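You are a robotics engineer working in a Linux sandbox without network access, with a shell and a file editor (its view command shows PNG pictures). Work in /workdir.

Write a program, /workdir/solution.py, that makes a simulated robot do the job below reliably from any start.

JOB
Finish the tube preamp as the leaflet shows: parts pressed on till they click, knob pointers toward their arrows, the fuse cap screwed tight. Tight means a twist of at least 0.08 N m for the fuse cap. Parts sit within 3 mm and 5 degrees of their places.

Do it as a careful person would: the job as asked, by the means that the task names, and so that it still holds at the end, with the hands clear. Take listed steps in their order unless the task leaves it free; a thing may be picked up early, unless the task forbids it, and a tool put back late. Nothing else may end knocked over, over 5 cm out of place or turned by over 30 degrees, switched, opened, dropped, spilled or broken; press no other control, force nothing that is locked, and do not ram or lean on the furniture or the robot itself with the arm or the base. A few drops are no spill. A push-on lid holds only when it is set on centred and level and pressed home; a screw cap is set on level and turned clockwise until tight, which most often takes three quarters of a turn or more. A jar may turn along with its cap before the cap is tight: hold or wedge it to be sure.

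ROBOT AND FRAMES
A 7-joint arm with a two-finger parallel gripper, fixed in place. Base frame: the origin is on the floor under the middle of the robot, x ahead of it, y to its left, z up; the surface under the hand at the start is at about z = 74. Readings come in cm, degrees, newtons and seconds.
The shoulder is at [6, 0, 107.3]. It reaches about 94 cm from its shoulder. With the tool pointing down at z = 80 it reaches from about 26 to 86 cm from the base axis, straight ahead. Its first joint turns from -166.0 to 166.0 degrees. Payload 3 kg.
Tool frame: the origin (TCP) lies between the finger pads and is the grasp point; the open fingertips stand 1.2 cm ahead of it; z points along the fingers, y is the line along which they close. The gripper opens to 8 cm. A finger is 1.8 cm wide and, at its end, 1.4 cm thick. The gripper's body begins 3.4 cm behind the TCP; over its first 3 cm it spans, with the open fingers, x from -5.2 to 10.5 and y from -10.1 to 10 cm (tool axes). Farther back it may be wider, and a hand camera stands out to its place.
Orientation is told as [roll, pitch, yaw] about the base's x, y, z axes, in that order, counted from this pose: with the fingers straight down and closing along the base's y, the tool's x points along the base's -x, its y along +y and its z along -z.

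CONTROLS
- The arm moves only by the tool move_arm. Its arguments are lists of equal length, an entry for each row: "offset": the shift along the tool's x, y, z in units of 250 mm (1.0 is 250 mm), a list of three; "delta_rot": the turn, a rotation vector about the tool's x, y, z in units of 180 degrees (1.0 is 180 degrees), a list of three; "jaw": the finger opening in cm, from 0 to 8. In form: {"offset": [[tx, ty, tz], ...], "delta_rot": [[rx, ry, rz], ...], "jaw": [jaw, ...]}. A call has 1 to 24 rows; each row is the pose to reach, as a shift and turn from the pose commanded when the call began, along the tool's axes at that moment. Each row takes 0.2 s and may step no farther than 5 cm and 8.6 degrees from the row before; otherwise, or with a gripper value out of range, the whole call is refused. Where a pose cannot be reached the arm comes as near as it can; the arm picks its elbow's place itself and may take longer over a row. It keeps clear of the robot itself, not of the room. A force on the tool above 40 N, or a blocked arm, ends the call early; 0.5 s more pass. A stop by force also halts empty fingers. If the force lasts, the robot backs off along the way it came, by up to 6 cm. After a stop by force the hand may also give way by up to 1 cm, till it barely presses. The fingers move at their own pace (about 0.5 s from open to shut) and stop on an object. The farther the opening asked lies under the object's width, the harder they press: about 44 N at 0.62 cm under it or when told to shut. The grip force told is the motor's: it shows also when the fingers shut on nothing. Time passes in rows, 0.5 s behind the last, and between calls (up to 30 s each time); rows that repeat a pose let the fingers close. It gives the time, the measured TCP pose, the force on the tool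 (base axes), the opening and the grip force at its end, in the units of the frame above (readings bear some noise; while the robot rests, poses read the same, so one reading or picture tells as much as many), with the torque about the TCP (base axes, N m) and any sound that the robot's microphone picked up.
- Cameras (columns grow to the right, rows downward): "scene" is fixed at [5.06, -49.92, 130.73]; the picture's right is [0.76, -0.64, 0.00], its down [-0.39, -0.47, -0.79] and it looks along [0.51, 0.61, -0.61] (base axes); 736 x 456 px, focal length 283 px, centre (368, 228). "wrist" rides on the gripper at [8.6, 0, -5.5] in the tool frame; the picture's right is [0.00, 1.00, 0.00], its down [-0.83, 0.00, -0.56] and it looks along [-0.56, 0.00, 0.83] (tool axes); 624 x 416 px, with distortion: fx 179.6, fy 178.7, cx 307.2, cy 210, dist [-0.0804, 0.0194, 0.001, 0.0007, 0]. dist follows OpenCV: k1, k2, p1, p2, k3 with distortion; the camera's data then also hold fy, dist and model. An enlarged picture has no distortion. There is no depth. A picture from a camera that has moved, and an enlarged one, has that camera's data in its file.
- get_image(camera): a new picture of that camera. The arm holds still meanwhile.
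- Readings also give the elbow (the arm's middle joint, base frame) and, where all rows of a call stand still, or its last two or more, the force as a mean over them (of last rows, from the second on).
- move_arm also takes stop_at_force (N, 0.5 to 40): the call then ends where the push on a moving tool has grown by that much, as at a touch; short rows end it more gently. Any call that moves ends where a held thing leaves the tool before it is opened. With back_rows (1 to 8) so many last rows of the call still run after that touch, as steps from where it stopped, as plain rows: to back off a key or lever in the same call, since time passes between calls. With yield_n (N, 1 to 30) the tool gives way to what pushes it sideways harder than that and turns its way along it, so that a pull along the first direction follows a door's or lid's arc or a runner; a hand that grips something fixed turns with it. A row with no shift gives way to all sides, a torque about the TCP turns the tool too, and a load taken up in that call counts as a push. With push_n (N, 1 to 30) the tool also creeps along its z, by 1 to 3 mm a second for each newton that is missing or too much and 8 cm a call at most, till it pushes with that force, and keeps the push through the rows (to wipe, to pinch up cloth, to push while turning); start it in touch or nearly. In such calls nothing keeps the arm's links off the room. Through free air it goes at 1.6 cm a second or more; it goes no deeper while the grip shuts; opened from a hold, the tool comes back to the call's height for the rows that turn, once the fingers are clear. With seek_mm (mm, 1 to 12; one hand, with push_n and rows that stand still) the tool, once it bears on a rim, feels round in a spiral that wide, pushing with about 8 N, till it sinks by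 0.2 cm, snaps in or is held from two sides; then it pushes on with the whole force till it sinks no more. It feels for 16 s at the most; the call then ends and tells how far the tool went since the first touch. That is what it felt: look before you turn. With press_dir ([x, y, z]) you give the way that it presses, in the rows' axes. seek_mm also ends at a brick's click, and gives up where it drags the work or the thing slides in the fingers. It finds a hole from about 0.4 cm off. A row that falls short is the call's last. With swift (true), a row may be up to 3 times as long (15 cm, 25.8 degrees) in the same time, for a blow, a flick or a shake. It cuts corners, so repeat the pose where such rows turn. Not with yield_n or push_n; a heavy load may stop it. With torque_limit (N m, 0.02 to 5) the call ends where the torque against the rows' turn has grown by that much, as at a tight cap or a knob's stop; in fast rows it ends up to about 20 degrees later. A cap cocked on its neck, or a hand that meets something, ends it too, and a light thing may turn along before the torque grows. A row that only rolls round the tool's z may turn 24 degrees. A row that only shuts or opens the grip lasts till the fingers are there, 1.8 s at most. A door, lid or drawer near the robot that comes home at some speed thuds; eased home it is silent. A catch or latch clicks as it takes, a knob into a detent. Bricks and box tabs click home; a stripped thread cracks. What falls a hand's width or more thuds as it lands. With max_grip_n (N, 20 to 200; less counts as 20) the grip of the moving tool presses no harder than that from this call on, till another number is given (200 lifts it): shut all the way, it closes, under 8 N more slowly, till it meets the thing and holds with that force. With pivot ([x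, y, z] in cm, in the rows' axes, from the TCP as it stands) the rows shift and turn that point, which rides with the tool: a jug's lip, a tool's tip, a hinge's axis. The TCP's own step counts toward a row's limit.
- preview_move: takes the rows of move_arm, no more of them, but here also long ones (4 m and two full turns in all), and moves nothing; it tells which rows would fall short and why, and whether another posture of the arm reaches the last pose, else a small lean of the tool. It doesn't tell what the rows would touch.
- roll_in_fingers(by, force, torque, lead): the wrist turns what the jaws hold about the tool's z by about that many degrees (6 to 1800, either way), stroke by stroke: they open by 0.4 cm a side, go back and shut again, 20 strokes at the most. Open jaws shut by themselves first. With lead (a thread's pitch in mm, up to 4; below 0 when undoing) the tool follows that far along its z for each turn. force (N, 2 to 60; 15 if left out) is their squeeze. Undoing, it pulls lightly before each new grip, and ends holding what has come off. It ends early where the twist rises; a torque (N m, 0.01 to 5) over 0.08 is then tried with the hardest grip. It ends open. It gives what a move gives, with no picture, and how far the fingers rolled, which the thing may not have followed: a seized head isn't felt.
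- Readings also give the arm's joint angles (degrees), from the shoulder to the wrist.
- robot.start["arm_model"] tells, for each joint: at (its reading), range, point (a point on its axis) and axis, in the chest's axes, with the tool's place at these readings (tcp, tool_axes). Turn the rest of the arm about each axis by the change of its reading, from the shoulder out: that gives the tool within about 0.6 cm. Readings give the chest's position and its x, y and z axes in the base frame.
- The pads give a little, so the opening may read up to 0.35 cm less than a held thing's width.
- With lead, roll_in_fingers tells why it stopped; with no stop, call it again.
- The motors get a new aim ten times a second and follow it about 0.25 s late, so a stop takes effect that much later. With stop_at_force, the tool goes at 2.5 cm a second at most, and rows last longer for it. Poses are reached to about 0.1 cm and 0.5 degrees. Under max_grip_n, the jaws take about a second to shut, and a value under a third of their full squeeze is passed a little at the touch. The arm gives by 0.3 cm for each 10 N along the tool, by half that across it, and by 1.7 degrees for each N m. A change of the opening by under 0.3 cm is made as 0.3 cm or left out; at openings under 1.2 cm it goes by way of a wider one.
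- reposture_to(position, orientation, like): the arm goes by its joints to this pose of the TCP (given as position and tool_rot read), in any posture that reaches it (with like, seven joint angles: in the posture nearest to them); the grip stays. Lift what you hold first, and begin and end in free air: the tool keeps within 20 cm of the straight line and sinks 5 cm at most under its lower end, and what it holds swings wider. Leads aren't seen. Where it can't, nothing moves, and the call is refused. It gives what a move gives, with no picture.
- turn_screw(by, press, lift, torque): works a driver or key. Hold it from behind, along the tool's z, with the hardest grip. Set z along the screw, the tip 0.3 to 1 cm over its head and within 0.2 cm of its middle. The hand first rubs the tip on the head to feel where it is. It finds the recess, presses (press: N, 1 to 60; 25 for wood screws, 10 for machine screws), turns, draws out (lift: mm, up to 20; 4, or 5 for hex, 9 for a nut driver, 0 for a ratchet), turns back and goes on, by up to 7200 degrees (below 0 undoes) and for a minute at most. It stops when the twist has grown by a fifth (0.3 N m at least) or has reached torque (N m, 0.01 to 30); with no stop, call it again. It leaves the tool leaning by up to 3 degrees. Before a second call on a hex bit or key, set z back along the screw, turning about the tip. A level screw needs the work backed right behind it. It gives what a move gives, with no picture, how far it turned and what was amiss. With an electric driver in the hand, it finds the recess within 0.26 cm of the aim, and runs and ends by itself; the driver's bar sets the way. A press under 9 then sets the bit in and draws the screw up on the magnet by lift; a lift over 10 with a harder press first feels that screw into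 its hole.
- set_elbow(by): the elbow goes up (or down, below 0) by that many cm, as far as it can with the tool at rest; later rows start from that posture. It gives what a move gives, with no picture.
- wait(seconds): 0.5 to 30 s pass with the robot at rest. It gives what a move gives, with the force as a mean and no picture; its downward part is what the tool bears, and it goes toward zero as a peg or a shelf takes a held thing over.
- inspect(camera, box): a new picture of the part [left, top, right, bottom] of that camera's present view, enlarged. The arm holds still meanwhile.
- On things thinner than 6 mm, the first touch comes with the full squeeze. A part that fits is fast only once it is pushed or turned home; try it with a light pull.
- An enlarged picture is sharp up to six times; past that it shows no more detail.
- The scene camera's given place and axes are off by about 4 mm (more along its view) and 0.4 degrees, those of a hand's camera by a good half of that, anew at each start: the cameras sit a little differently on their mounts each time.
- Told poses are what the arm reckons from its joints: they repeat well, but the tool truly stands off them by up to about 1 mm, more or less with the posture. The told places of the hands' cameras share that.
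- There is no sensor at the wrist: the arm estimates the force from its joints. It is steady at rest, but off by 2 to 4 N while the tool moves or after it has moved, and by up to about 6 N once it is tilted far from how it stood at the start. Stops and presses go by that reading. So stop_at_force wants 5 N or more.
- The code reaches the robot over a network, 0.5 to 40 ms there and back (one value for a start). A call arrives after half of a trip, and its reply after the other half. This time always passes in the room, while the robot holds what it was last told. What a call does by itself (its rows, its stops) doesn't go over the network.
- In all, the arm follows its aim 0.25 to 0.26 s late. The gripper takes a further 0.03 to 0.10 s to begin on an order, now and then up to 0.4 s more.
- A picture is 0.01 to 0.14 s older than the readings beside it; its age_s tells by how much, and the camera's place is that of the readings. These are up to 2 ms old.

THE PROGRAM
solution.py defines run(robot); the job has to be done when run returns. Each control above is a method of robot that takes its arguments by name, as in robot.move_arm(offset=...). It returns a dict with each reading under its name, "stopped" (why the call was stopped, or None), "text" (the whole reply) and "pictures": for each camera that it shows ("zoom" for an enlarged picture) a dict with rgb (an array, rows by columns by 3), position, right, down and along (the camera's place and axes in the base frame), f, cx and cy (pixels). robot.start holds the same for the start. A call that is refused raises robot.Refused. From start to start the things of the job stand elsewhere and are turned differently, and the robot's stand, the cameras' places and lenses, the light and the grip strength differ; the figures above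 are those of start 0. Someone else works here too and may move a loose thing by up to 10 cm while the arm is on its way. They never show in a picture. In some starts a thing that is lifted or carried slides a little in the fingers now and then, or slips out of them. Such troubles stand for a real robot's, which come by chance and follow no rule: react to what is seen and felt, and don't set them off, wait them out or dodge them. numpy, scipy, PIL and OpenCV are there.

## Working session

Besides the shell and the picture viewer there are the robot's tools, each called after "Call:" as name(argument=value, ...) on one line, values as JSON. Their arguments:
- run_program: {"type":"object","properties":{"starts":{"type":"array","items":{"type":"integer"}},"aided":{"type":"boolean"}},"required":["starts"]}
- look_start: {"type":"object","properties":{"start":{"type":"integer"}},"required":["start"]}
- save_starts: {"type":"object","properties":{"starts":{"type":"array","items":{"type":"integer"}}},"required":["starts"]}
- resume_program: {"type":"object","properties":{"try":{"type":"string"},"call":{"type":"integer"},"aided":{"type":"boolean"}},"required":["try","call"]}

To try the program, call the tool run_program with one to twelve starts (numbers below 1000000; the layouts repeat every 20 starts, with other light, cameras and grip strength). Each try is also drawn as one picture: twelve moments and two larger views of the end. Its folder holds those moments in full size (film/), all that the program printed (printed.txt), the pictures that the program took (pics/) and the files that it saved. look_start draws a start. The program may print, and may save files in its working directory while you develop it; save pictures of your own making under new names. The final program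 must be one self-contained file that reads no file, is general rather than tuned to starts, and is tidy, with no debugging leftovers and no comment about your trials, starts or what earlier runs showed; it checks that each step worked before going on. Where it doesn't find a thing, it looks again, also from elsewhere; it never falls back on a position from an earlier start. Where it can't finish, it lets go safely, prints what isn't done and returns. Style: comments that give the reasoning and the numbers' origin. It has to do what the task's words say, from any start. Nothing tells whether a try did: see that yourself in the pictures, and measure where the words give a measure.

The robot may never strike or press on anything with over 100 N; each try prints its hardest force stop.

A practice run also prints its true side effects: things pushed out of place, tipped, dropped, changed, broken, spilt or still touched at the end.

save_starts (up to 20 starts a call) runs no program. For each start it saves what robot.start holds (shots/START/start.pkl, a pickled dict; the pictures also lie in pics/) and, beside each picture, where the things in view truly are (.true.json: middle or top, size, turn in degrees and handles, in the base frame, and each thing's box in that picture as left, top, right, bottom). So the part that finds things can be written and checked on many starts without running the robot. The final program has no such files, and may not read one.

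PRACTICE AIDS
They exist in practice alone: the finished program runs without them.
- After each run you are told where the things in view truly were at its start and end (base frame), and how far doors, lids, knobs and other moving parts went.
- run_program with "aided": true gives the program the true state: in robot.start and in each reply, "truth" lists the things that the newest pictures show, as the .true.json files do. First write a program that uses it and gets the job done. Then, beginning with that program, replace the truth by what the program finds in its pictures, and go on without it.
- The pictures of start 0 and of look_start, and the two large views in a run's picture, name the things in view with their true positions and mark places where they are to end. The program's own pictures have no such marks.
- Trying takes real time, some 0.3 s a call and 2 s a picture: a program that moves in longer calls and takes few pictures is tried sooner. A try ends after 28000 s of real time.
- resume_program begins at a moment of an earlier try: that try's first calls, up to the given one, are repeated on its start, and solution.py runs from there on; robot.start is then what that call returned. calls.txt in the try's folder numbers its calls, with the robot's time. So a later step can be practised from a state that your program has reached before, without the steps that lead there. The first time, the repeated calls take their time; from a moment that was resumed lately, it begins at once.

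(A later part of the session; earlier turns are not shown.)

```bash
cd /workdir; cat src/30_shapes.py src/40_finding.py
```

```text
# ---------------------------------------------------------------------------------------------
# What the things look like. Sizes and tones were measured in the cameras' pictures, and the
# heights of the flat tops by touch.
# ---------------------------------------------------------------------------------------------

TABLE = 74.0  # the height of the bench top; the fixtures' frames lie in it
DECK = 4.8  # the top of the chassis
TRAY_FLOOR, TRAY_RIM, RACK = 0.5, 1.1, 1.9

WOOD, BEECH, TEAL = (0.72, 0.65, 0.54), (0.69, 0.58, 0.47), (0.43, 0.53, 0.51)
BLACK, DARK, GREY = (0.27, 0.27, 0.27), (0.36, 0.36, 0.36), (0.55, 0.55, 0.55)
PALE, WHITE = (0.67, 0.67, 0.68), (0.79, 0.76, 0.72)
ORANGE, RED, BLUE = (0.74, 0.51, 0.32), (0.74, 0.42, 0.38), (0.45, 0.54, 0.68)
GLASS, BROWN, CHARCOAL = (0.546, 0.528, 0.488), (0.35, 0.31, 0.29), (0.42, 0.41, 0.39)


@dataclass(eq=False)
class Fixture:
    """A thing that stands flat on the bench, or the bench itself.

    `patches` (x bounds, y bounds, tone) paint it as seen from above, at the height `level`.
    """
    name: str
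    level: float
    patches: list
    edges: list
    solids: list
    middle = np.zeros(3)

    def outline(self, eye):
        return np.vstack(self.edges)


def square(x, y, half, tone):
    return (x - half, x + half), (y - half, y + half), tone


def tray(name, tone, racks, stains=()):
    """A tray of 25 x 15 with a rim 0.6 thick, and wooden racks in it."""
    rims = [box((-12.5, 12.5), y, (0, TRAY_RIM)) for y in ((-7.5, -6.9), (6.9, 7.5))]
    rims += [box(x, (-7.5, 7.5), (0, TRAY_RIM)) for x in ((-12.5, -11.9), (11.9, 12.5))]
    return Fixture(
        name, RACK - 0.4,
        [((-12.5, 12.5), (-7.5, 7.5), tone), *[(x, y, BEECH) for x, y in racks], *stains],
        [rectangle((-12.5, 12.5), (-7.5, 7.5), TRAY_RIM - 0.2, inset=1),
         *[rectangle(x, y, RACK, inset=0.2) for x, y in racks]],
        [box((-12.5, 12.5), (-7.5, 7.5), (0, TRAY_FLOOR)), *rims,
         *[box(x, y, (0, RACK)) for x, y in racks]])


TUBE_TRAY = tray("tube tray", DARK, [((-10.2, 9.2), (1.3, 5.7))])
FITTINGS_TRAY = tray("fittings tray", PALE, [((5.1, 9.9), (-6, 5.9)), ((-10, -7), (-4.9, -1.9))],
                     [square(-7, 3.2, 1.2, BLUE), square(0, 3.2, 1.2, RED),
                      square(7.5, 3.2, 1.5, ORANGE), square(-1, -3.4, 1.1, DARK),
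                      square(7.5, -3.4, 1.4, DARK)])

# The bench's x runs toward the wall. The mat is a mere print; the bin, the two trays of patch
# leads and the cloth belong to the bench's furniture and are only kept clear of.
MAT = (-36, 2), (-15, 31)
WORK_AREA = (-29, -1), (-42, 36)  # clear of that furniture, and of the front edge at -40.5
BIN = (-9.7, 20.7), (44.3, 67.7)
LEAD_TRAYS = [((15.5, 38.5), (24.5, 41.5)), ((15.5, 38.5), (-48.5, -23.5))]
BENCH = Fixture(
    "bench", 0.0,
    [((-40, 40), (-68, 68), WOOD), (*MAT, DARK), (*BIN, TEAL), ((19, 40), (-21, 21), WHITE),
     *[(x, y, GREY) for x, y in LEAD_TRAYS], ((-12, 12), (18, 32), DARK),
     ((-12, 12), (-32, -18), PALE), ((-13, 7), (-10, 10), TEAL), ((-5, 12), (-65, -50), ORANGE)],
    [rectangle(*MAT, 0, LIGHT_RIGHT), line((-40.5, -68, 0), (-40.5, 68, 0), count=24),
     *[rectangle(x, y, 0.5, inset=1) for x, y in LEAD_TRAYS]],
    [box((-40.5, 40.5), (-68, 68), (-4, 0)), box((40.5, 50), (-150, 150), (-4, 150)),
     box(*BIN, (0, 9.5)), box((-8, 15), (-68, -47), (0, 7)),
     *[box(x, y, (0, 0.9)) for x, y in LEAD_TRAYS],
     *[box((17, 38), (y[0] + 1.8, y[1] - 1.8), (0, 1.6)) for _, y in LEAD_TRAYS]])

# The leaflet is 42 wide and leans back by 27 degrees from its foot, which is its frame's y axis.
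LEAFLET = Fixture(
    "leaflet", 0.2,
    [((-2.5, 1.5), (-23, 23), WOOD), ((0, 1.5), (-21, 21), WHITE)],
    [line((0, -21, 0.2), (0, 21, 0.2), count=30)],
    [box((-0.1, 12), (-21.2, 21.2), (-6, 30)).at(pose(spin(Y, 27)))])

# Sockets in the chassis frame, whose y runs toward the back, where the dials' arrows are.
V1, V2, V3, V4, INPUT = (-10, 0), (-4, 0), (2, 0), (0, 5.3), (-7, 5.3)
HOLDER, GAIN, LEVEL = (9.5, -4), (-8.5, -5), (-0.5, -5)

# Bare, level spots: three on the deck, and one on the power transformer.
PERCHES = [(-11.8, -6.5, DECK), (-11.8, 6.5, DECK), (4.5, -6.5, DECK), (10.5, 4.3, DECK + 5)]


def dial(x, y):
    """The 13 ticks that are printed round a knob's shaft."""
    middle = np.array([x, y, DECK])
    return [line(middle + 1.68 * out, middle + 1.88 * out, STROKE, 2)
            for out in spin(Z, np.linspace(-135, 135, 13)) @ Y]


POWER_TRANSFORMER = box((6.2, 13), (1, 7.6), (0, DECK + 5))
CHASSIS = Fixture(
    "chassis", DECK,
    [((-15.5, 15.5), (-10.3, 10.3), GREY), ((-13.4, 13.4), (-8.2, 8.2), TEAL),
     square(9.5, 4.3, 2.9, BLACK), square(*HOLDER, 0.9, BLACK),
     *[square(*at, 1.5, BROWN) for at in (INPUT, V4)],
     *[square(*at, 1.3, WHITE) for at in (V1, V2, V3)]],
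    [rectangle((-13.36, 13.36), (-8.17, 8.17), DECK, inset=0.5) * ([1] * 7 + [0.3]),
     *[ring(*at, DECK + 1.06, radius, style) for at in (V1, V2, V3)
       for radius, style in ((1.14, LIGHT_LEFT), (0.64, LIGHT_RIGHT))],
     *[ring(*at, DECK + 1.35, radius, style) for at in (INPUT, V4)
       for radius, style in ((1.565, STEP), (0.99, LIGHT_RIGHT))],
     ring(*HOLDER, DECK + 1.8, 0.67, LIGHT_LEFT), ring(*HOLDER, DECK + 1.8, 0.32, LIGHT_RIGHT, 16),
     *dial(*GAIN), *dial(*LEVEL)],
    [box((-13.5, 13.5), (-8.25, 8.25), (0, DECK)), POWER_TRANSFORMER,
     *[post(*at, 1.2, (0, DECK + 1.06)) for at in (V1, V2, V3)],
     *[post(*at, 1.6, (0, DECK + 1.35)) for at in (INPUT, V4)],
     post(*HOLDER, 0.7, (0, DECK + 1.8)), *[post(*at, 0.5, (0, DECK + 1.4)) for at in (GAIN, LEVEL)]])


@dataclass(eq=False)
class Kind:
    """A kind of part: a body of revolution about its z axis, with its foot at the origin."""
    name: str
    profile: list  # (height, radius) from the foot to the top, without the pins
    rings: list  # (height, radius, style) of the circles that show on its surface
    paint: tuple  # its own tone and the heights between which it has it; None for a shiny part
    holds: tuple  # the heights at which the fingers may take it, the best first
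    rim: float  # the height of its foot over the deck where it meets its socket
    home: float  # the same, once it is home
    pins: tuple = (0, 0)  # their length and the radius of their circle
    taper: float = 0.0  # the angle by which its top dips when it lies on its side
    gloss: float = 1.0  # by how much reflections widen the range of its tone
    pointer: bool = False  # whether a white stripe runs along +y on its top

    def __post_init__(self):
        self.heights, self.radii = np.array(self.profile, float).T
        self.height, self.radius = self.heights[-1], self.radii.max()
        self.middle, self.squat = Z * self.height / 2, self.height < 4
        self.solids = [post(0, 0, max(r0, r1), (h0, h1))
                       for (h0, r0), (h1, r1) in zip(self.profile, self.profile[1:]) if h1 > h0]
        if self.pins[0]:
            self.solids.append(post(0, 0, self.pins[1], (0, self.pins[0])))
        self.skin = np.vstack([solid.skin(1.2) for solid in self.solids])
        self.width = 2 * float(self.radius_at(min(self.holds) - 0.2))
        # The fingertips stand 1.2 ahead of the grasp point, and have to pass a lying part's axis
        # by a little: this is how far the grasp point may stay short of it.
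        self.short = max(0.9, 1.3 - self.radius)

    def prepared(self, views):
        return [view.plain for view in views] if self is FUSE_CAP else views

    def radius_at(self, height):
        rising = self.heights + 1e-4 * np.arange(len(self.heights))
        return np.interp(height, rising, self.radii, 0, 0)

    def outline(self, eye):
        """The silhouette and the rings that an eye sees; both are in the part's frame."""
        corners = np.c_[self.heights, self.radii]
        runs = np.diff(corners, axis=0)
        normals = unit(np.c_[-runs[:, 1], runs[:, 0]])  # along the axis, and outward
        bearing, away = bearing_of(eye), max(length(eye[:2]), 1e-6)
        rows = [ring(0, 0, *mark) for mark in self.rings]
        # A corner of the profile is on the silhouette where just one of its faces shows.
        for (height, radius), faces in zip(corners[1:-1], zip(normals, normals[1:])):
            circle = ring(0, 0, height, radius)
            sight = eye - circle[:, :3]
            outward = (sight[:, :2] * circle[:, :2]).sum(1) / radius
            below, above = (n[0] * sight[:, 2] + n[1] * outward > 0 for n in faces)
            rows.append(circle[below != above] * ([1] * 7 + [min(radius, 1)]))
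        # A face is on it along the two lines where the sight grazes it.
        for corner, run, normal in zip(corners, runs, normals):
            count = int(run[0] / 0.22)
            if count == 0:
                continue
            height, radius = (corner + run * (np.arange(count)[:, None] + 0.5) / count).T
            cosine = (radius + normal[0] * (height - eye[2]) / normal[1]) / away
            for side in (1, -1):
                out = spin(Z, bearing + side * angle_of(cosine)) @ X
                rows.append(np.c_[radius[:, None] * out + height[:, None] * Z,
                                  unit(run[1] * out + run[0] * Z), np.full(count, STEP),
                                  np.ones(count)][np.abs(cosine) < 0.95])
        rows = np.vstack(rows)
        # Points are dropped where their line of sight runs through the body.
        steps = np.array([0.15, 0.3, 0.6, 1, 1.5, 2.2, 3, 4, 5.5])[:, None]
        sight = rows[:, None, :3] + steps * unit(eye - rows[:, :3])[:, None]
        return rows[(length(sight[..., :2]) > self.radius_at(sight[..., 2]) - 0.04).all(1)]


def dome(height, radius, top):
    angles = np.radians([0, 25, 50, 75, 90])
    return list(zip(height + (top - height) * np.sin(angles), radius * np.cos(angles)))


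def knob(name, tone):
    return Kind(name, [(0, 0), (0, 1.45), (0.3, 1.45), (0.3, 1.1), (2, 1.03), (2, 0)],
                [(0.3, 1.45, STEP), (2, 1.03, STEP)], (tone, 0.6, 1.8),
                holds=(1.9, 2.4, 1.55), rim=1.4, home=0.2, taper=12, pointer=True)


TRANSFORMER = Kind(
    "transformer",
    [(1.1, 0), (1.1, 1.6), (1.9, 1.6), (1.9, 1.71), (6, 1.71), (6.25, 1.58), (6.4, 1.25), (6.4, 0)],
    [(1.9, 1.71, STEP)], (ORANGE, 2.6, 5.8),
    holds=(5.3, 4.2), rim=1.35, home=0.26, pins=(1.1, 0.9))
LARGE_TUBE = Kind(
    "large tube", [(1.1, 0), (1.1, 1.59), (3.05, 1.59), (3.05, 1.49), *dome(7.05, 1.49, 8.45)],
    [(3.05, 1.5, STEP), (7.05, 1.49, STEP)], (GLASS, 3.8, 6.4),
    holds=(6.3, 5), rim=1.35, home=0.26, pins=(1.1, 0.9))
SMALL_TUBE = Kind(
    "small tube", [(0.7, 0), (0.7, 1.05), *dome(4.35, 1.05, 5.3)],
    [(4.35, 1.05, STEP), (1.52, 1.02, STROKE), (4, 1.02, STROKE)], (GLASS, 1.2, 4),
    holds=(3.7, 4.1, 3.1, 2.4), rim=1.06, home=0.36, pins=(0.7, 0.57))
SHIELD = Kind(
    "shield", [(0, 0), (0, 1.32), (5.55, 1.32), (5.55, 0)],
    [(5.55, 1.32, LIGHT_LEFT), (5.8, 0.915, LIGHT_RIGHT), (1.4, 1.34, STROKE), (4.7, 1.34, STROKE)],
    None, holds=(4.7, 3.8, 2.8), rim=1.06, home=0.13)
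FUSE = Kind(
    "fuse", [(0, 0), (0, 0.3), (3.2, 0.3), (3.2, 0)],
    [(3.2, 0.3, STEP), (2.58, 0.3, STEP), (0.62, 0.3, STEP)], None,
    holds=(3.3, 2.6), rim=1.8, home=0.0)
FUSE_CAP = Kind(
    "fuse cap", [(0, 0), (0, 1.11), (3.15, 1.11), (3.15, 0)], [], (CHARCOAL, 0.5, 2.8),
    holds=(2.6, 1.9), rim=1.8, home=0.55, gloss=2.5)
GAIN_KNOB, LEVEL_KNOB = knob("gain knob", RED), knob("level knob", BLUE)
POINTER = Fixture("pointer", 2, [],
                  [line((x, 0.12, 2), (x, 0.92, 2), count=30) for x in (-0.12, 0.12)], [])

# What shows of a small socket's flange, and of a shield's foot on its rim, to an eye toward +x.
FLANGE, SHIELD_FOOT = (Fixture(name, 0, [], [circle[circle[:, 0] > 0.2]], []) for name, circle in (
    ("flange", ring(0, 0, 0.2, 1.5, LIGHT_LEFT, 72)), ("foot", ring(0, 0, 1.06, 1.32, STEP, 72))))

# The leaflet's steps.
STEPS = [(TRANSFORMER, INPUT), (LARGE_TUBE, V4),
         *[(kind, socket) for kind in (SMALL_TUBE, SHIELD) for socket in (V1, V2, V3)],
         (FUSE, HOLDER), (FUSE_CAP, HOLDER), (GAIN_KNOB, GAIN), (LEVEL_KNOB, LEVEL)]
# ---------------------------------------------------------------------------------------------
# Finding things of which the place is not known yet
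# ---------------------------------------------------------------------------------------------

def features(tone):
    """Lightness and two hues. The hues count threefold: the light changes them least."""
    red, green, blue = np.moveaxis(np.asarray(tone, np.float32), -1, 0)
    return np.stack([(red + green + blue) / 3, 3 * (red - green), 3 * (green - blue)], -1)


def match_fixture(fixture, views, centre, span, step, yaws):
    """Correlates a fixture's painting with a plan view, within `span` of the centre pose.

    Returns the best pose and its normalised correlation; what no view shows adds nothing to it.
    """
    extent = np.hypot(*np.abs([patch[:2] for patch in fixture.patches]).max((0, 2)))
    inner, border = int(span / step), int(extent / step) + 1
    ticks = step * np.arange(-inner - border, inner + border + 1)
    tone, shown = plan_view(views, carry(centre, grid(ticks, ticks, [fixture.level])))
    shown = shown.reshape(len(ticks), len(ticks), 1).astype(np.float32)
    plan = features(tone).reshape(len(ticks), len(ticks), 3) * shown
    cells = grid(ticks[inner:-inner], ticks[inner:-inner], [0]).reshape(2 * border + 1, -1, 3)

    def total(image, kernel):
        return cv2.matchTemplate(np.float32(image), np.float32(kernel), cv2.TM_CCORR)

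    best = centre, -1.0
    for yaw in yaws:
        x, y, _ = np.moveaxis(cells @ spin(Z, yaw), -1, 0)
        painting = np.zeros(cells.shape)
        for (x0, x1), (y0, y1), colour in fixture.patches:
            painting[(x0 < x) & (x < x1) & (y0 < y) & (y < y1)] = colour
        mask = painting[..., :1] > 0
        painting = features(painting)
        painting = (painting - painting[mask[..., 0]].mean(0)) * mask
        count = np.maximum(total(shown, mask), 1)
        product, scatter = total(plan, painting), total((plan ** 2).sum(2), mask)
        for channel in range(3):
            level = total(plan[..., channel], mask)
            product -= level * total(shown, painting[..., channel]) / count
            scatter -= level ** 2 / count
        energy = (painting ** 2).sum()
        # The floor under the scatter keeps a blank place from matching by its grain.
        score = product / np.sqrt(energy * np.maximum(scatter, 0.2 * energy))
        cell = np.unravel_index(score.argmax(), score.shape)
        if score[cell] > best[1]:
            place = step * (np.array([*cell, inner]) - inner)
            best = centre @ pose(spin(Z, yaw), place), float(score[cell])
    return best


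class Spotter:
    """Scores many guesses of a part's place and axis at once, against several views."""

    def __init__(self, kind, views, solids, blur):
        self.kind, self.views, self.solids = kind, kind.prepared(views), solids
        tone, low, high = kind.paint or (None, 0, kind.height)
        body = grid([0], 0.55 * kind.radius_at(high) * np.arange(-1, 2), np.linspace(low, high, 4))
        # For every 10 degrees between the axis and the line of sight: 32 points of the outline
        # and 12 of the body, flattened to complex numbers (along the axis as it appears, across).
        places, tangents = [], []
        for turn in spin(Y, np.arange(0.01, 181, 10)):
            rows = kind.outline(kind.middle + 30 * turn @ Z)
            share = np.cumsum(rows[:, 7])
            rows = rows[np.searchsorted(share, (np.arange(32) + 0.5) / 32 * share[-1])]
            flat = -turn @ X + 1j * Y
            places.append((np.vstack([rows[:, :3], body]) - kind.middle) @ flat)
            tangents.append(rows[:, 3:6] @ flat)
        self.places, self.tangents = np.complex64(places), np.complex64(tangents)
        self.edges, self.tints = [], []
        for view in self.views:
            pixels = max(blur * view.scale, 0.7)
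            # An edge is told by its doubled angle, so that its two senses count alike.
            dx, dy = (cv2.Sobel(view.tone, cv2.CV_32F, *way) / 4 for way in ((1, 0), (0, 1)))
            doubled = -((dx + 1j * dy) ** 2).mean(2)
            doubled *= 1.5 * pixels / (np.abs(doubled) + FAINT ** 2)
            edges = cv2.GaussianBlur(np.float32(np.dstack([doubled.real, doubled.imag])), (0, 0), pixels)
            # Many edges close together count no more than a single clear one.
            self.edges.append(edges / np.maximum(length(edges), 1)[..., None])
            tint = view.tint(tone, kind.gloss) if tone else np.ones_like(view.tone[..., :1])
            self.tints.append(cv2.GaussianBlur(tint, (0, 0), pixels)[..., None])

    def shown(self, view, middles):
        shown = view.contains(view.project(middles))
        fronts = middles[shown] + self.kind.radius * unit(view.eye - middles[shown])
        shown[shown] = view.shows(fronts, self.solids)
        return shown

    def tinted(self, middles):
        """How much of the part's tone the views show at these points."""
        shown = [self.shown(view, middles) for view in self.views]
        tints = [view.sample(view.project(middles), tint)[:, 0]
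                 for view, tint in zip(self.views, self.tints)]
        return np.multiply(shown, tints).sum(0) / (np.sum(shown, 0) + 0.5)

    def score(self, middles, axes):
        total, count = np.zeros(len(middles)), np.zeros(len(middles))
        for view, edges, tint in zip(self.views, self.edges, self.tints):
            shown = self.shown(view, middles)
            middle, axis, sight = middles[shown], axes[shown], unit(view.eye - middles[shown])
            across = unit(np.cross(axis, sight))
            centre, along, side = (np.complex64(view.project(middle + way) @ (1, 1j))[:, None]
                                   for way in (0, np.cross(sight, across), across))
            along, side = along - centre, side - centre
            entry = np.rint(angle_of((axis * sight).sum(1)) / 10)
            place, tangent = self.places[entry.astype(int)], self.tangents[entry.astype(int)]
            pixels = centre + place.real * along + place.imag * side
            pixels = np.stack([pixels.real, pixels.imag], -1)
            doubled = (tangent.real * along + tangent.imag * side) ** 2
            found = view.sample(pixels[:, :32], edges)
            agreement = found[..., 0] * doubled.real + found[..., 1] * doubled.imag
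            agreement = (agreement / (np.abs(doubled) + 1e-6)).mean(1)
            tinted = view.sample(pixels[:, 32:], tint).mean((1, 2))
            total[shown] += np.sqrt(np.maximum(agreement, 0) * (0.1 + tinted))
            count[shown] += 1
        return (total / (count + 0.2)) ** 2  # by the roots, so that the views have to agree


def resting_poses(kind, places, solids):
    """Middles and axes of a part that stands, lies or leans at each of the places (x, y)."""
    def rise(tilt):
        return ((kind.middle - kind.skin) @ spin(Y, tilt)[2]).max()

    rests = [(Z, rise(0)), (Z, rise(0) - kind.pins[0]), (-Z, rise(180))]  # the second: in a rack
    for yaw in range(0, 360, 20):
        rests += [(spin(Z, yaw) @ spin(Y, tilt) @ Z, rise(tilt)) for tilt in (68, 90, 112)]
        rests.append((spin(Z, yaw) @ X, rise(90) + 0.6))  # across a rim
    floor = floor_under(places, solids)
    middles = np.vstack([np.c_[places, floor + height] for _, height in rests])
    return middles, np.repeat([axis for axis, _ in rests], len(places), 0)


def floor_under(places, solids):
    """The height of the highest wide, level top at each place (x, y)."""
    floor = np.full(len(places), TABLE)
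    for solid in solids:
        top = solid.frame[2, 3] + solid.half[2]
        if solid.frame[2, 2] > 0.999 and solid.half[:2].min() > 1.4 and not solid.is_round:
            under = solid.distance(np.c_[places, np.full(len(places), top)]) < 0.01
            floor[under] = np.maximum(floor[under], top)
    return floor


UPRIGHT = 0.98  # the cosine of 11 degrees, which is as far as fits of standing parts err
LOOSE = np.array([0.5, 0.5, 0.5, 10, 10, 10])  # the spread of a part that has been spotted
WIDE_REACHES, FINE_REACHES = (0.5, 0.35, 0.25, 0.15, 0.1, 0.07), (0.2, 0.12, 0.08, 0.05, 0.04)


def tint_of(kind, frame, views, solids):
    """How well (0 to 1) the views show a part's own tone on it; a middling value if it has none."""
    if kind.paint is None:
        return 0.7
    tone, low, high = kind.paint
    body = carry(frame, np.vstack([ring(0, 0, height, 0.5 * kind.radius_at(high), count=6)[:, :3]
                                   for height in np.linspace(low, high, 5)]))
    tints = [view.sample(view.project(body), view.tint(tone, kind.gloss))
             [view.shows(body + kind.radius * unit(view.eye - body), solids)] for view in views]
    return float(np.vstack(tints).sum() / max(sum(map(len, tints)), 1))


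def fit_part(kind, frame, views, solids, reaches=FINE_REACHES, spread=LOOSE):
    """Fits a part's outline; returns its pose and how sure (0 to 1) it is to be that part."""
    middle = point_of(frame, kind.middle)
    views = [view for view in kind.prepared(views) if view.contains(view.project(middle))]
    solids = [solid for solid in solids if solid.distance(middle) < 10]  # the views are steep
    if not views:
        return frame, 0.0
    frame, share = fit(kind, frame, views, spread, reaches, solids)
    return frame, share * min(0.5 + tint_of(kind, frame, views, solids), 1)


def read_pointer(frame, views):
    """An upright knob's pose, turned so that its y axis runs along its pointer.

    The pointer is where the top is palest. Its direction is then taken from its two long
    edges alone, since an error of 0.03 in the knob's place would count as 3 degrees.
    """
    turned = frame @ pose(spin(Z, np.arange(0, 360, 4)))
    stripes = carry(turned, grid([0], (0.5, 0.65, 0.8), [POINTER.level]))
    tones = plan_view(views, stripes.reshape(-1, 3))[0]
    frame = turned[(tones.min(1) / (tones.max(1) + 0.1)).reshape(-1, 3).sum(1).argmax()]
    turns = []
    for view in views:
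        stripe, share = fit(POINTER, frame, [view], (0.2, 0.01, 0.01, 0.01, 0.01, 20),
                            (0.1, 0.06, 0.04, 0.03, 0.02), about=frame @ pose(place=(0, 0.5, 2)))
        turns.append((turn_between(frame, stripe)[2], share + 1e-6))
    angles, shares = np.transpose(turns)
    return frame @ pose(spin(Z, np.average(angles, weights=shares ** 4)))


def read_ends(frame, views, solids):
    """The cap's pose with its ends the right way round, which its outline does not tell.

    The hole in its foot is about half as light as the face round it; its top is even.
    """
    flipped = frame @ pose(spin(X, 180), FUSE_CAP.height * Z)
    centre, rim = (ring(0, 0, 0, radius, count=12)[:, :3] for radius in (0.3, 0.87))

    def hollowness(frame):
        total = 0.0
        for view in views:
            facing = unit(frame[:3, 3] - view.eye) @ frame[:3, 2]
            if facing > 0.15 and view.shows(carry(frame, centre), solids).all():
                inner, outer = (np.median(view.sample(view.project(carry(frame, points))))
                                for points in (centre, rim))
                total += facing * (0.85 - inner / outer)
        return total

    return max(frame, flipped, key=hollowness)


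def fit_standing(kind, frame, views, solids):
    """Fits a part that stands at a known height."""
    spread = np.array([0.4, 0.4, 0.01, 0.01, 0.01, 0.01])
    frame, sure = fit_part(kind, frame, views, solids, (0.3, *FINE_REACHES), spread)
    return read_pointer(frame, views) if kind.pointer else frame, sure


def fits_in(kind, frame, solids):
    """Whether a part could be at a pose: its axis may not run into any solid. The lowest 1.5 of
    an upright one don't count, since it may stand in a hole."""
    heights = np.linspace(1.5 if frame[2, 2] > UPRIGHT else 0.8, kind.height - 0.5, 8)
    return clearance(solids, carry(frame, heights[:, None] * Z), 1) > 0.2 * kind.radius


def spot_parts(kind, views, centre, span, solids, count, apart):
    """Poses of parts of a kind within `span` of a point, and how sure each is; the best first.

    Resting poses on a grid are scored against blurred edges, and `count` of the best, at least
    `apart` from each other or turned differently, are then fitted.
    """
    step = min(0.5, kind.radius, span / 7)
    places = grid(*[np.arange(at - span, at + span, step) for at in centre[:2]])
    places = places[length(places - centre[:2]) < span]
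    spotter = Spotter(kind, views, solids, 0.4 * step)
    floor = floor_under(places, solids)
    lying, standing = (np.c_[places, floor + up] for up in (kind.radius + 0.3, kind.height / 2))
    free = clearance(solids, lying[:, None], 1) > 0.3 * kind.radius
    places = places[free & (np.maximum(spotter.tinted(lying), spotter.tinted(standing)) > 0.1)]
    if len(places) == 0:
        return []
    middles, axes = resting_poses(kind, places, solids)
    chunks = np.array_split(np.arange(len(middles)), len(middles) // 20000 + 1)
    scores = np.concatenate([spotter.score(middles[chunk], axes[chunk]) for chunk in chunks])
    found, rest = [], np.argsort(-scores)
    while len(rest) and len(found) < count:
        middle, axis = middles[rest[0]], axes[rest[0]]
        frame = pose(swing(Z, axis), middle - axis * kind.height / 2)
        found.append(fit_part(kind, frame, views, solids, (0.25, 0.15, 0.1, 0.07)))
        rest = rest[(length(middles[rest] - middle) > apart) | (length(axes[rest] - axis) > apart / 2)]
    return sorted(found, key=lambda spotted: -spotted[1])


def pin_down(kind, views, centre, span, solids):
    """Poses that a part near a point may have in close views, and how sure each is.

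    A spotted pose may be end for end, or shifted along the axis from one ring to the next,
    so those are tried too.
    """
    fits = []
    for frame, _ in spot_parts(kind, views, centre, span, solids, 30, 0.6)[:3]:
        for flip, shift in grid((0, 180), (-0.5, 0, 0.5)):
            change = pose(spin(X, flip), kind.middle + shift * Z) @ pose(place=-kind.middle)
            fits.append(fit_part(kind, frame @ change, views, solids))
    return [(frame, sure) for frame, sure in fits if fits_in(kind, frame, solids)]


def at_rest(kind, frame, solids):
    """A fitted pose, tidied by what is known of a part that rests on something.

    One that nearly stands on an end does so, and one whose ends are within a fit's error of lying
    flat lies flat. One that lies gets a level y axis, so that grips counted from it close
    level. None is sunk into the floor, which is where fits err most.
    """
    def sunk(frame):
        skin = carry(frame, kind.skin)
        return (floor_under(skin[:, :2], solids) - skin[:, 2]).max()

    def turned(rotation):
        return pose(rotation, point_of(frame, kind.middle) - rotation @ kind.middle)

    axis, ends = frame[:3, 2], np.array([0 * Z, kind.height * Z])
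    if abs(axis[2]) > UPRIGHT:
        tidy = turned(swing(axis, np.sign(axis[2]) * Z) @ frame[:3, :3])
        return shifted(tidy, Z * sunk(tidy)) if abs(sunk(tidy)) < 0.3 else tidy
    heading = spin(Z, bearing_of(axis))
    flat = turned(heading @ spin(Y, 90 + kind.taper))
    flat = shifted(flat, Z * sunk(flat))
    if length(carry(flat, ends) - carry(frame, ends)).max() < 0.3:
        return flat
    tidy = turned(heading @ spin(Y, angle_of(axis[2])))
    return shifted(tidy, Z * sunk(tidy)) if 0 < sunk(tidy) < 0.3 else tidy
```

```bash
cd /workdir; cat src/50_arm.py src/70_looking.py
```

```text
# ---------------------------------------------------------------------------------------------
# The robot
# ---------------------------------------------------------------------------------------------

class Trouble(Exception):
    """A step went wrong in a way that another attempt may mend."""


OPEN = 8.0
FORCE_STEP = 10  # a touch; the force reading wanders by up to 4 N either way while moving

# The hand in the tool frame: its body, a box on one side, the camera and its bracket on the
# other, then the wrist with its handle.
HAND = [box((-2.3, 2.3), (-10.2, 10.2), (-6, -3.4)), box((-3.2, 3.2), (-10.2, 10.2), (-11, -6)),
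        box((-5.2, -2.3), (-1.7, 1.7), (-8.2, -4.3)), box((7.3, 10.7), (-1.6, 1.6), (-8.3, -5)),
        box((2.5, 8), (-1.6, 1.6), (-9.6, -7.2)),
        post(0, 0, 5, (-30, -11)), box((-3, 3), (-9, 0), (-16, -11))]
HAND_SKIN = [solid.skin(spacing) for solid, spacing in zip(HAND, (1, 1.6, 1, 1, 1.6, 2.5, 2))]
FOREARM_RADIUS = 8


# One finger, from its pad outward; it thickens toward the hand.
FINGER = [box((-0.9, 0.9), (0, thick), z)
          for thick, z in ((1.45, (-0.6, 1.2)), (2.05, (-1.5, -0.6)), (2.6, (-3.4, -1.5)))]
FINGER_SKIN = [solid.skin(spacing) for solid, spacing in zip(FINGER, (0.45, 0.7, 0.9))]


def fingers(opening):
    return [solid.at(pose(spin(Z, side)) @ pose(place=Y * opening / 2))
            for solid in FINGER for side in (0, 180)]


def room_for(skins, tools, solids, enough):
    """The clearance of point clouds that ride on the tool, at each of its poses."""
    return np.min([clearance(solids, carry(tools, skin), enough) for skin in skins], 0)


class Kinematics:
    """The arm's model, to tell ahead which poses it reaches and by which way."""

    def __init__(self, start):
        model = start["arm_model"]
        chest = pose(np.transpose(start["chest axes"]), start["chest position"])
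        self.zero = np.array(model["at"], float)
        self.low, self.high = np.array(model["range"], float).T + [[4], [-4]]
        # Straighter than 36, the elbow no longer adds to the reach. Bent, it keeps a reserve,
        # since near the shoulder it has to bend further as the hand rises.
        self.low[3], self.high[3] = 36, self.high[3] - 4
        self.low[5] = 12  # in line with the forearm, the wrist flips over
        self.points = carry(chest, np.array(model["point"]))
        self.axes = unit(np.array(model["axis"]) @ chest[:3, :3].T)
        tool_axes = Rotation.from_matrix(np.transpose(model["tool_axes"])).as_matrix()
        self.tool = chest @ pose(tool_axes, model["tcp"])
        self.shoulder = self.points[0]

    def forward(self, joints):
        """For rows of joint angles: the tool's poses, and each joint's place and axis."""
        chain, points, axes = pose(), [], []
        for point, axis, angle in zip(self.points, self.axes, (joints - self.zero).T):
            rotation = spin(axis, angle)
            chain = chain @ pose(rotation, point - rotation @ point)
            points.append(point_of(chain, point))
            axes.append(chain[:, :3, :3] @ axis)
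        return chain @ self.tool, np.stack(points, 1), np.stack(axes, 1)

    def bearing(self, places):
        return bearing_of(places - self.shoulder)

    def solve(self, tools, joints=None):
        """Joint angles for tool poses, by damped least squares; and which are reached."""
        if joints is None:  # the elbow up, the arm toward the goal, the hand turned to suit
            joints = np.tile([0.0, 20, 0, 110, 0, 50, 0], (len(tools), 1))
            yaw = np.degrees(np.arctan2(-tools[:, 1, 0] - tools[:, 0, 1],
                                        tools[:, 1, 1] - tools[:, 0, 0]))
            middle = (self.low[6] + self.high[6]) / 2
            joints[:, 0] = self.bearing(tools[:, :3, 3])
            joints[:, 6] = middle + wrap(joints[:, 0] - yaw - middle)
        joints = np.clip(np.broadcast_to(joints, (len(tools), 7)), self.low, self.high)
        lever = 20  # cm of shift that count as much as a radian
        for _ in range(40):
            now, points, axes = self.forward(joints)
            turn = Rotation.from_matrix(tools[:, :3, :3] @ now[:, :3, :3].transpose(0, 2, 1))
            error = np.c_[tools[:, :3, 3] - now[:, :3, 3], lever * turn.as_rotvec()]
            if length(error).max() < 0.01:
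                break
            effect = np.dstack([np.cross(axes, now[:, None, :3, 3] - points), lever * axes])
            for _ in range(2):  # the second time without the joints that ran into a limit
                damped = effect.transpose(0, 2, 1) @ effect + np.eye(6)
                step = np.degrees(effect @ np.linalg.solve(damped, error[..., None]))[..., 0]
                effect[np.where(step < 0, joints <= self.low, joints >= self.high)] = 0
            step /= np.maximum(1, np.abs(step).max(1, keepdims=True) / 15)
            joints = np.clip(joints + step, self.low, self.high)
        return joints, length(error) < 0.05

    def ease(self, joints):
        """How far the joint nearest to a limit is from it."""
        return np.minimum(joints - self.low, self.high - joints).min(-1)

    def forearm_room(self, joints, solids):
        points = self.forward(joints)[1]
        bones = points[:, 4:5] + np.linspace(0, 1, 5)[:, None] * (points[:, 3:4] - points[:, 4:5])
        return clearance(solids, bones, 2 * FOREARM_RADIUS) - FOREARM_RADIUS


def straight_line(start, end, step, turn_step=6):
    """Poses from one pose (left out) to another, no farther apart than the steps."""
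    way, turn = end[:3, 3] - start[:3, 3], turn_between(start, end)
    count = int(max(length(way) / step, length(turn) / turn_step)) + 1
    share = np.arange(1, count + 1) / count
    return pose(start[:3, :3] @ spin(turn, share), start[:3, 3] + share[:, None] * way)


class Arm:
    """The robot's controls in terms of poses, and its latest readings."""

    def __init__(self, robot):
        self.robot = robot
        self.model = Kinematics(robot.start)
        self.sounds = []
        self.note(robot.start)
        self.jaw, self.home = OPEN, (self.tool, self.joints)
        self.mount, self.light = np.zeros(6), np.ones(3)
        self.optics = robot.start["pictures"]["wrist"]
        axes = np.transpose([self.optics[name] for name in ("right", "down", "along")])
        self.lens = np.linalg.inv(self.tool) @ pose(axes, self.optics["position"])

    def note(self, reply):
        rotation = Rotation.from_euler("xyz", reply["tool_rot"], degrees=True).as_matrix()
        self.tool = pose(rotation @ DOWN, reply["position"])
        self.joints = np.array(reply["joint angles"], float)
        self.width, self.stopped = reply["gripper_width"], reply["stopped"]
        self.force = np.array(reply.get("mean force", reply["force"]))
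        self.sounds.append(str(reply.get("heard", "")))

    def heard(self, sound, since):
        return any(sound in sounds for sounds in self.sounds[since:])

    def rows(self, tools):
        """Tool poses as the rows of a call.

        They are told from the measured pose, while the arm counts them from the commanded one,
        so each call also takes out the error that the one before has left.
        """
        offsets = (tools[:, :3, 3] - self.tool[:3, 3]) @ self.tool[:3, :3]
        return dict(offset=(offsets / 25).tolist(), jaw=[float(self.jaw)] * len(tools),
                    delta_rot=(turn_between(self.tool, tools) / 180).tolist())

    def follow(self, tools, **options):
        """Runs through tool poses; returns False where a call was stopped or fell short."""
        # 20 rows of 7 degrees stay under the half turn that a rotation vector can tell.
        for rows in np.array_split(tools, -(-len(tools) // 20)):
            lead_in = straight_line(self.tool, rows[0], 4.5, 8)
            if len(lead_in) > 3:
                return False
            self.note(self.robot.move_arm(**self.rows(np.vstack([lead_in, rows[1:]])), **options))
            if self.stopped:
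                return False
        return True

    def move(self, goal, step=1.5, **options):
        return self.follow(straight_line(self.tool, goal, step), **options)

    def stay(self, rows, **options):
        self.follow(np.tile(self.tool, (rows, 1, 1)), **options)

    def set_jaw(self, opening, **options):
        self.jaw = min(opening, OPEN)
        self.stay(3, **options)

    def misses(self, goal, distance, angle):
        return (length(goal[:3, 3] - self.tool[:3, 3]) > distance
                or length(turn_between(self.tool, goal)) > angle)

    def settle(self, goal):
        """Moves to a pose and trims away what the joints' friction leaves, about 0.1 cm."""
        for _ in range(4):
            if not self.move(goal) or not self.misses(goal, 0.06, 0.4):
                return

    def feel_to(self, goal):
        """Moves slowly, ready to stop at a touch; returns whether it got there."""
        for _ in range(2):  # a stop that the noise has caused does not come twice in a row
            if self.move(goal, 0.5, stop_at_force=FORCE_STEP):
                break
        return not self.misses(goal, 0.3, 2)

    def reposture(self, goal, joints):
        """Goes to a pose by the joints; returns False where the arm refuses."""
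        angles = Rotation.from_matrix(goal[:3, :3] @ DOWN).as_euler("xyz", degrees=True)
        try:
            self.note(self.robot.reposture_to(position=goal[:3, 3].tolist(),
                                              orientation=angles.tolist(), like=joints.tolist()))
        except self.robot.Refused:
            return False
        return True

    def look(self, point, radius):
        """An enlarged wrist picture of what lies within `radius` of a point."""
        self.stay(1)  # a picture may be 0.14 s old, so the arm has to be at rest
        optics = self.optics
        height, width = optics["rgb"].shape[:2]
        seen = point_of(np.linalg.inv(self.tool @ self.lens), point)
        depth = max(seen[2], 1)
        spread = (seen[:2] ** 2).sum() / depth ** 2
        bent = seen[:2] / depth * (1 + optics["dist"][0] * spread + optics["dist"][1] * spread ** 2)
        # Enlarging more than six times shows no more.
        half = np.clip(optics["f"] * radius / depth, height / 12, height / 2)
        half = half * np.array([width / height, 1])
        middle = np.clip(optics["f"] * bent + (optics["cx"], optics["cy"]),
                         half, (width, height) - half)
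        corners = np.rint(np.r_[middle - half, middle + half]).astype(int)
        reply = self.robot.inspect(camera="wrist", box=corners.tolist())
        hand = [solid.at(self.tool) for solid in fingers(self.width) + HAND[:1]]
        return View(reply["pictures"]["zoom"], self.mount, hand, self.light)
# ---------------------------------------------------------------------------------------------
# Getting about and looking
# ---------------------------------------------------------------------------------------------

class GiveUp(Exception):
    """The job cannot be finished."""


FLAT = np.array([1, 1, 1e-3, 1e-3, 1e-3, 3])  # the spread of a thing that only slides and turns
SURE = 0.4  # close views of a part fit it to 0.45 or more, and clutter to less than this

# Where to look first for the parts that stand in the trays: the foot, in the tray's frame.
STOCK = [(FITTINGS_TRAY, TRANSFORMER, (7.5, 3.2, 0.8)), (FITTINGS_TRAY, LARGE_TUBE, (7.5, -3.4, 0.8)),
         (FITTINGS_TRAY, GAIN_KNOB, (0, 3.2, 0.5)), (FITTINGS_TRAY, LEVEL_KNOB, (-7, 3.2, 0.5)),
         (FITTINGS_TRAY, FUSE_CAP, (-1, -3.4, 0.5)), (FITTINGS_TRAY, FUSE, (-8.5, -3.4, 0.5)),
         *[(TUBE_TRAY, SHIELD, (x, -3.2, 0.5)) for x in (-7.5, -0.5, 6.5)]]


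class Scout:
    """Moves the hand about the bench and keeps the world in step with what the camera sees."""

    def __init__(self, robot):
        self.arm, self.world = Arm(robot), World()
        self.planner = Planner(self.arm, self.world)

    def check_hold(self):
        """Notices a part that has slipped out: the fingers have closed past its width."""
        arm, world = self.arm, self.world
        if world.held and arm.width < world.grip.width - min(0.6, world.grip.width / 2):
            part, world.held = world.held, None
            part.frame, part.lost = arm.tool @ world.in_hand, True
            raise Trouble(f"the {part.kind.name} slipped out of the fingers")

    def travel(self, goal, joints=None):
        arm = self.arm
        if joints is None:
            joints = arm.model.solve(goal[None])[0][0]
        route = self.planner.route(goal, joints)
        if route is None:
            raise Trouble("there is no clear way for the hand")
        top, across, last = route
        if arm.misses(top, 0.3, 2):
            arm.move(top, 2.5)
            self.check_hold()
        arm.follow(across)
        self.check_hold()
        if arm.misses(across[-1], 1, 3):
            # The arm has run into a joint's limit. A change of posture may sink by 5 and
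            # swing wide, so it is made well above everything.
            arm.move(at_least(arm.tool, TABLE + 30), 2.5)
            high = at_least(across[-1], TABLE + 30), last
            if not (arm.reposture(*high) or arm.reposture(*arm.home) and arm.reposture(*high)):
                raise Trouble("the arm cannot change its posture")
        arm.move(goal, 2.5)
        self.check_hold()
        if arm.misses(goal, 1, 3):
            raise Trouble("the hand did not get where it was sent")

    def look(self, point, radius):
        """A view in which a held part counts as hiding what is behind it."""
        world, view = self.world, self.arm.look(point, radius)
        if world.held:
            view.hand += [solid.at(self.arm.tool @ world.in_hand) for solid in world.held.kind.solids]
        return view

    def views_of(self, points, distance, count, targets, without=None, avoid=()):
        """Pictures of the targets (point, radius) from each of `count` sides of the points."""
        views = []
        for tool, joints in self.planner.viewpoints(points, distance, count, without, avoid):
            self.travel(tool, joints)
            views += [self.look(*target) for target in targets]
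        if not views:
            raise Trouble("the camera cannot be brought to look there")
        return views

    def close_views(self, point, radius, count=2, without=None, avoid=()):
        points = point + grid((-1.5, 1.5), (-1.5, 1.5), [0.8])
        return self.views_of(points, 17, count, [(point, radius)], without, avoid)

    def scan(self, centre, span, count=3, avoid=()):
        """Pictures that cover the bench within `span` of a point, at 0.07 cm a pixel or finer."""
        centre = np.r_[centre[:2], TABLE + 1]
        tiles = int(np.ceil(span / 15))
        ticks = (np.arange(tiles) - (tiles - 1) / 2) * 2 * span / tiles * 0.85
        targets = [(centre + offset, span / tiles * 1.1) for offset in grid(ticks, ticks, [0])]
        rim = centre + 0.8 * span * spin(Z, np.arange(0, 360, 30)) @ X
        return self.views_of(rim, 20 + 0.6 * span, count, targets, avoid=avoid)

    def find_bench(self):
        """From the scene camera; failing that, from a sweep of the wrist camera as well."""
        arm = self.arm
        views = [View(arm.robot.start["pictures"]["scene"], np.zeros(6))]
        for turn in (0, 35, -70, None):
            frame, likeness = match_fixture(BENCH, views, pose(place=(40, 0, TABLE)), 70, 2,
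                                            range(0, 360, 5))
            if likeness > 0.42:
                self.world.place(BENCH, frame)
                # Till it is measured, the leaflet is kept clear of as if it stood well forward.
                self.world.place(LEAFLET, frame @ pose(place=(15, 0, 0)))
                return
            if turn is None:
                raise GiveUp("the bench is not in sight")
            arm.move(pose(spin(Z, turn)) @ arm.tool, 3)
            views.append(self.look(point_of(arm.tool @ arm.lens, 30 * Z), 99))

    def place_fixture(self, fixture, views, guess, span, step, yaws):
        """Matches and fits a fixture within `span` of a guess, with more pictures if need be."""
        for attempt in range(3):
            frame, likeness = match_fixture(fixture, views, guess, span + 4 * attempt, step, yaws)
            if likeness > 0.25:
                return self.world.place(fixture, fit(fixture, frame, views, FLAT, WIDE_REACHES)[0])
            views = views + self.scan(guess[:3, 3], 25, 1, [view.eye for view in views])
        raise GiveUp(f"the {fixture.name} is not in sight")

    def follow_fixtures(self, views):
        """Takes a new place for the chassis or a tray where the views fit that clearly better."""
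        for fixture in (CHASSIS, TUBE_TRAY, FITTINGS_TRAY):
            old = self.world.fixtures[fixture]
            if plan_view(views, carry(old, grid((-8, 0, 8), (-5, 5), [fixture.level])))[1].mean() > 0.6:
                new, likeness = match_fixture(fixture, views, old, 13, 0.6, range(-45, 46, 3))
                new, share = fit(fixture, new, views, FLAT, WIDE_REACHES)
                if likeness > 0.3 and share > 1.3 * fit(fixture, old, views, FLAT / 20, [0.07])[1]:
                    self.world.place(fixture, new)

    def measure_light(self, views):
        """The light's tint, from the bare wood in front of the leaflet and beside the mat."""
        wood = np.vstack([grid(np.arange(3, 15), np.arange(-40, 40, 2), [0.2]),
                          grid(np.arange(-30, 0, 2), [-22, -20, -18, 34, 36, 38], [0.2])])
        wood, solids = carry(self.world.fixtures[BENCH], wood), self.world.solids()
        tones = [view.sample(view.project(wood))[view.shows(wood, solids)] for view in views]
        self.arm.light[:] = np.median(np.vstack(tones), 0) / WOOD

    def measure_chassis(self):
        """Fits the chassis from four sides, which also tells how the camera sits on its mount."""
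        world = self.world
        for _ in range(3):
            frame = world.fixtures[CHASSIS]
            views = self.views_of(carry(frame, grid((-10, 10), (-6, 6), [DECK + 2])), 21, 4,
                                  [(point_of(frame, DECK * Z), 12)])
            self.place_fixture(CHASSIS, views, frame, 13, 0.7, range(0, 360, 5))
            mount = self.arm.mount.copy()
            frame, share = fit(CHASSIS, world.fixtures[CHASSIS], views, FLAT,
                               (0.3, 0.3, 0.2, 0.2, 0.1, 0.1, 0.05, 0.03), world.on_deck(),
                               calibrate=True)
            if share > 0.45:
                return world.place(CHASSIS, frame)
            self.arm.mount[:] = mount
        raise GiveUp("the chassis cannot be made out")

    def chassis_in_place(self, socket):
        """Checks the chassis's pose by one picture of a socket."""
        world, old = self.world, self.world.fixtures[CHASSIS]
        view = self.look(world.seat(socket, 1)[:3, 3], 8)
        new, share = fit(CHASSIS, old, [view], FLAT / 3, (0.3, *FINE_REACHES), world.on_deck())
        # In place, over 0.6 of its marks meet an edge, and one view puts it within 0.1.
        return share > 0.45 and length(point_of(new - old, (*socket, 0))) < 0.2

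    def take_stock(self, tray, views):
        """Fits a tray and the parts that belong in it; any that is not there counts as lost."""
        world = self.world
        self.place_fixture(tray, views, world.fixtures[tray], 13, 0.5, range(-30, 31, 3))
        parts = [Part(kind, world.fixtures[tray] @ pose(place=foot))
                 for holder, kind, foot in STOCK if holder is tray]
        world.parts += parts
        for part in parts:
            part.frame, sure = fit_standing(part.kind, part.frame, views, world.solids(part))
            part.lost = sure < 0.3

    def survey(self):
        world = self.world
        self.find_bench()
        bench, views = world.fixtures[BENCH], []
        for y in (-22, 22):
            views += self.views_of(carry(bench, grid((-20, 15), (y - 18, y + 18), [1])), 40, 1,
                                   [(point_of(bench, (-3, y + aside, 1)), 24) for aside in (-10, 10)])
        self.place_fixture(BENCH, views, bench, 4, 0.7, range(-6, 7))
        for fixture, place, span, step, yaws in (
                (CHASSIS, (0, 0, 0), 25, 0.7, range(0, 360, 5)),
                (TUBE_TRAY, (0, 25, 0), 15, 0.5, range(-30, 31, 3)),
                (FITTINGS_TRAY, (0, -25, 0), 15, 0.5, range(-30, 31, 3)),
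                (LEAFLET, (19, 0, 0), 6, 0.3, range(-10, 11))):
            self.place_fixture(fixture, views, world.fixtures[BENCH] @ pose(place=place),
                               span, step, yaws)
        self.measure_light(views)
        self.measure_chassis()
        fittings = self.scan(world.fixtures[FITTINGS_TRAY][:3, 3], 14, 2)
        self.take_stock(FITTINGS_TRAY, fittings)
        # The small tubes have rolled out of their rack, as far as 21 from the tray's middle.
        tubes = self.scan(world.fixtures[TUBE_TRAY][:3, 3], 25)
        self.take_stock(TUBE_TRAY, tubes)
        world.place(BENCH, fit(BENCH, world.fixtures[BENCH], views + fittings + tubes, FLAT,
                               WIDE_REACHES, world.solids()[1:])[0])
        world.parts += [Part(SMALL_TUBE, world.fixtures[TUBE_TRAY], lost=True) for _ in range(3)]
        self.pick_out(SMALL_TUBE, tubes, world.fixtures[TUBE_TRAY][:3, 3], 26, SURE)

    def identify(self, part, views, point):
        """The likeliest pose of a part near a point, and how sure it is.

        It may lie or stand about, or have dropped onto or into a free socket of its kind.
        """
        world, kind, solids = self.world, part.kind, self.world.solids(part)
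        seats = [world.seat(socket, height) for other, socket in STEPS
                 if other is kind and world.installed(kind, socket) in (None, part)
                 for height in np.linspace(kind.home, kind.rim, 4)]
        found = pin_down(kind, views, point, 2.5, solids)
        found += [fit_standing(kind, seat, views, solids) for seat in seats
                  if length(seat[:2, 3] - point[:2]) < 2.5]
        for index, (frame, sure) in enumerate(found):
            blanks = sum(length(point_of(frame, kind.middle) - blank) < 1 for blank in world.blanks)
            found[index] = frame, sure - 0.08 * blanks
        return max(found, key=lambda fitted: fitted[1], default=(None, 0.0))

    def examine(self, part, point, enough):
        """Looks closely for a part near a point, and notes its pose if that is sure enough."""
        kind, solids = part.kind, self.world.solids(part)
        radius = kind.height / 2 + 2.4
        views = self.close_views(point, radius, 2, part)
        frame, sure = self.identify(part, views, point)
        if enough - 0.12 < sure < SURE + 0.1:  # a third side settles a doubt
            point = point_of(frame, kind.middle)
            views += self.close_views(point, radius, 1, part, [view.eye for view in views])
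            frame, sure = self.identify(part, views, point)
        if sure > enough:
            frame = at_rest(kind, read_ends(frame, views, solids) if kind is FUSE_CAP else frame, solids)
            if kind.pointer and frame[2, 2] > UPRIGHT:
                frame = fit_standing(kind, frame, views, solids)[0]
            part.frame, part.lost = frame, False

    def pick_out(self, kind, views, centre, span, enough):
        """Spots the lost parts of a kind in wide views, and examines the likeliest spots."""
        tried = []
        for frame, sure in spot_parts(kind, views, centre, span, self.world.solids(), 80, 1.5):
            lost = [part for part in self.world.loose(kind) if part.lost]
            middle = point_of(frame, kind.middle)
            if not lost or sure < 0.15 or len(tried) == 7:
                break
            if (all(length(middle - other) > 1.8 for other in tried)
                    and fits_in(kind, frame, self.world.solids())):
                tried.append(middle)
                self.examine(lost[0], middle, enough)

    def find(self, part):
        """Finds a lost part: where it was, else ever wider round there, else on the whole bench.

        Against a ground of its own tone a part fits worse, so less is asked as the search goes on.
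        """
        world, kind = self.world, part.kind
        last = part.middle
        floor = floor_under(last[None, :2], world.solids())[0]
        last[2] = min(last[2], floor + kind.height / 2 + 0.8)
        self.examine(part, last, SURE)
        areas = sorted(carry(world.fixtures[BENCH], grid((-22, 8), (-40, 0, 40), [0])),
                       key=lambda area: length(area - last))
        searches = [(last, 14, SURE), (last, 25, 0.33), *[(area, 26, 0.33) for area in areas],
                    (last, 14, 0.25), *[(area, 26, 0.25) for area in areas]]
        while part.lost and searches:
            centre, span, enough = searches.pop(0)
            views = self.scan(centre, span)
            self.follow_fixtures(views)
            self.pick_out(kind, views, centre, span, enough)
        if part.lost:
            raise GiveUp(f"a {kind.name} is nowhere in sight")
```

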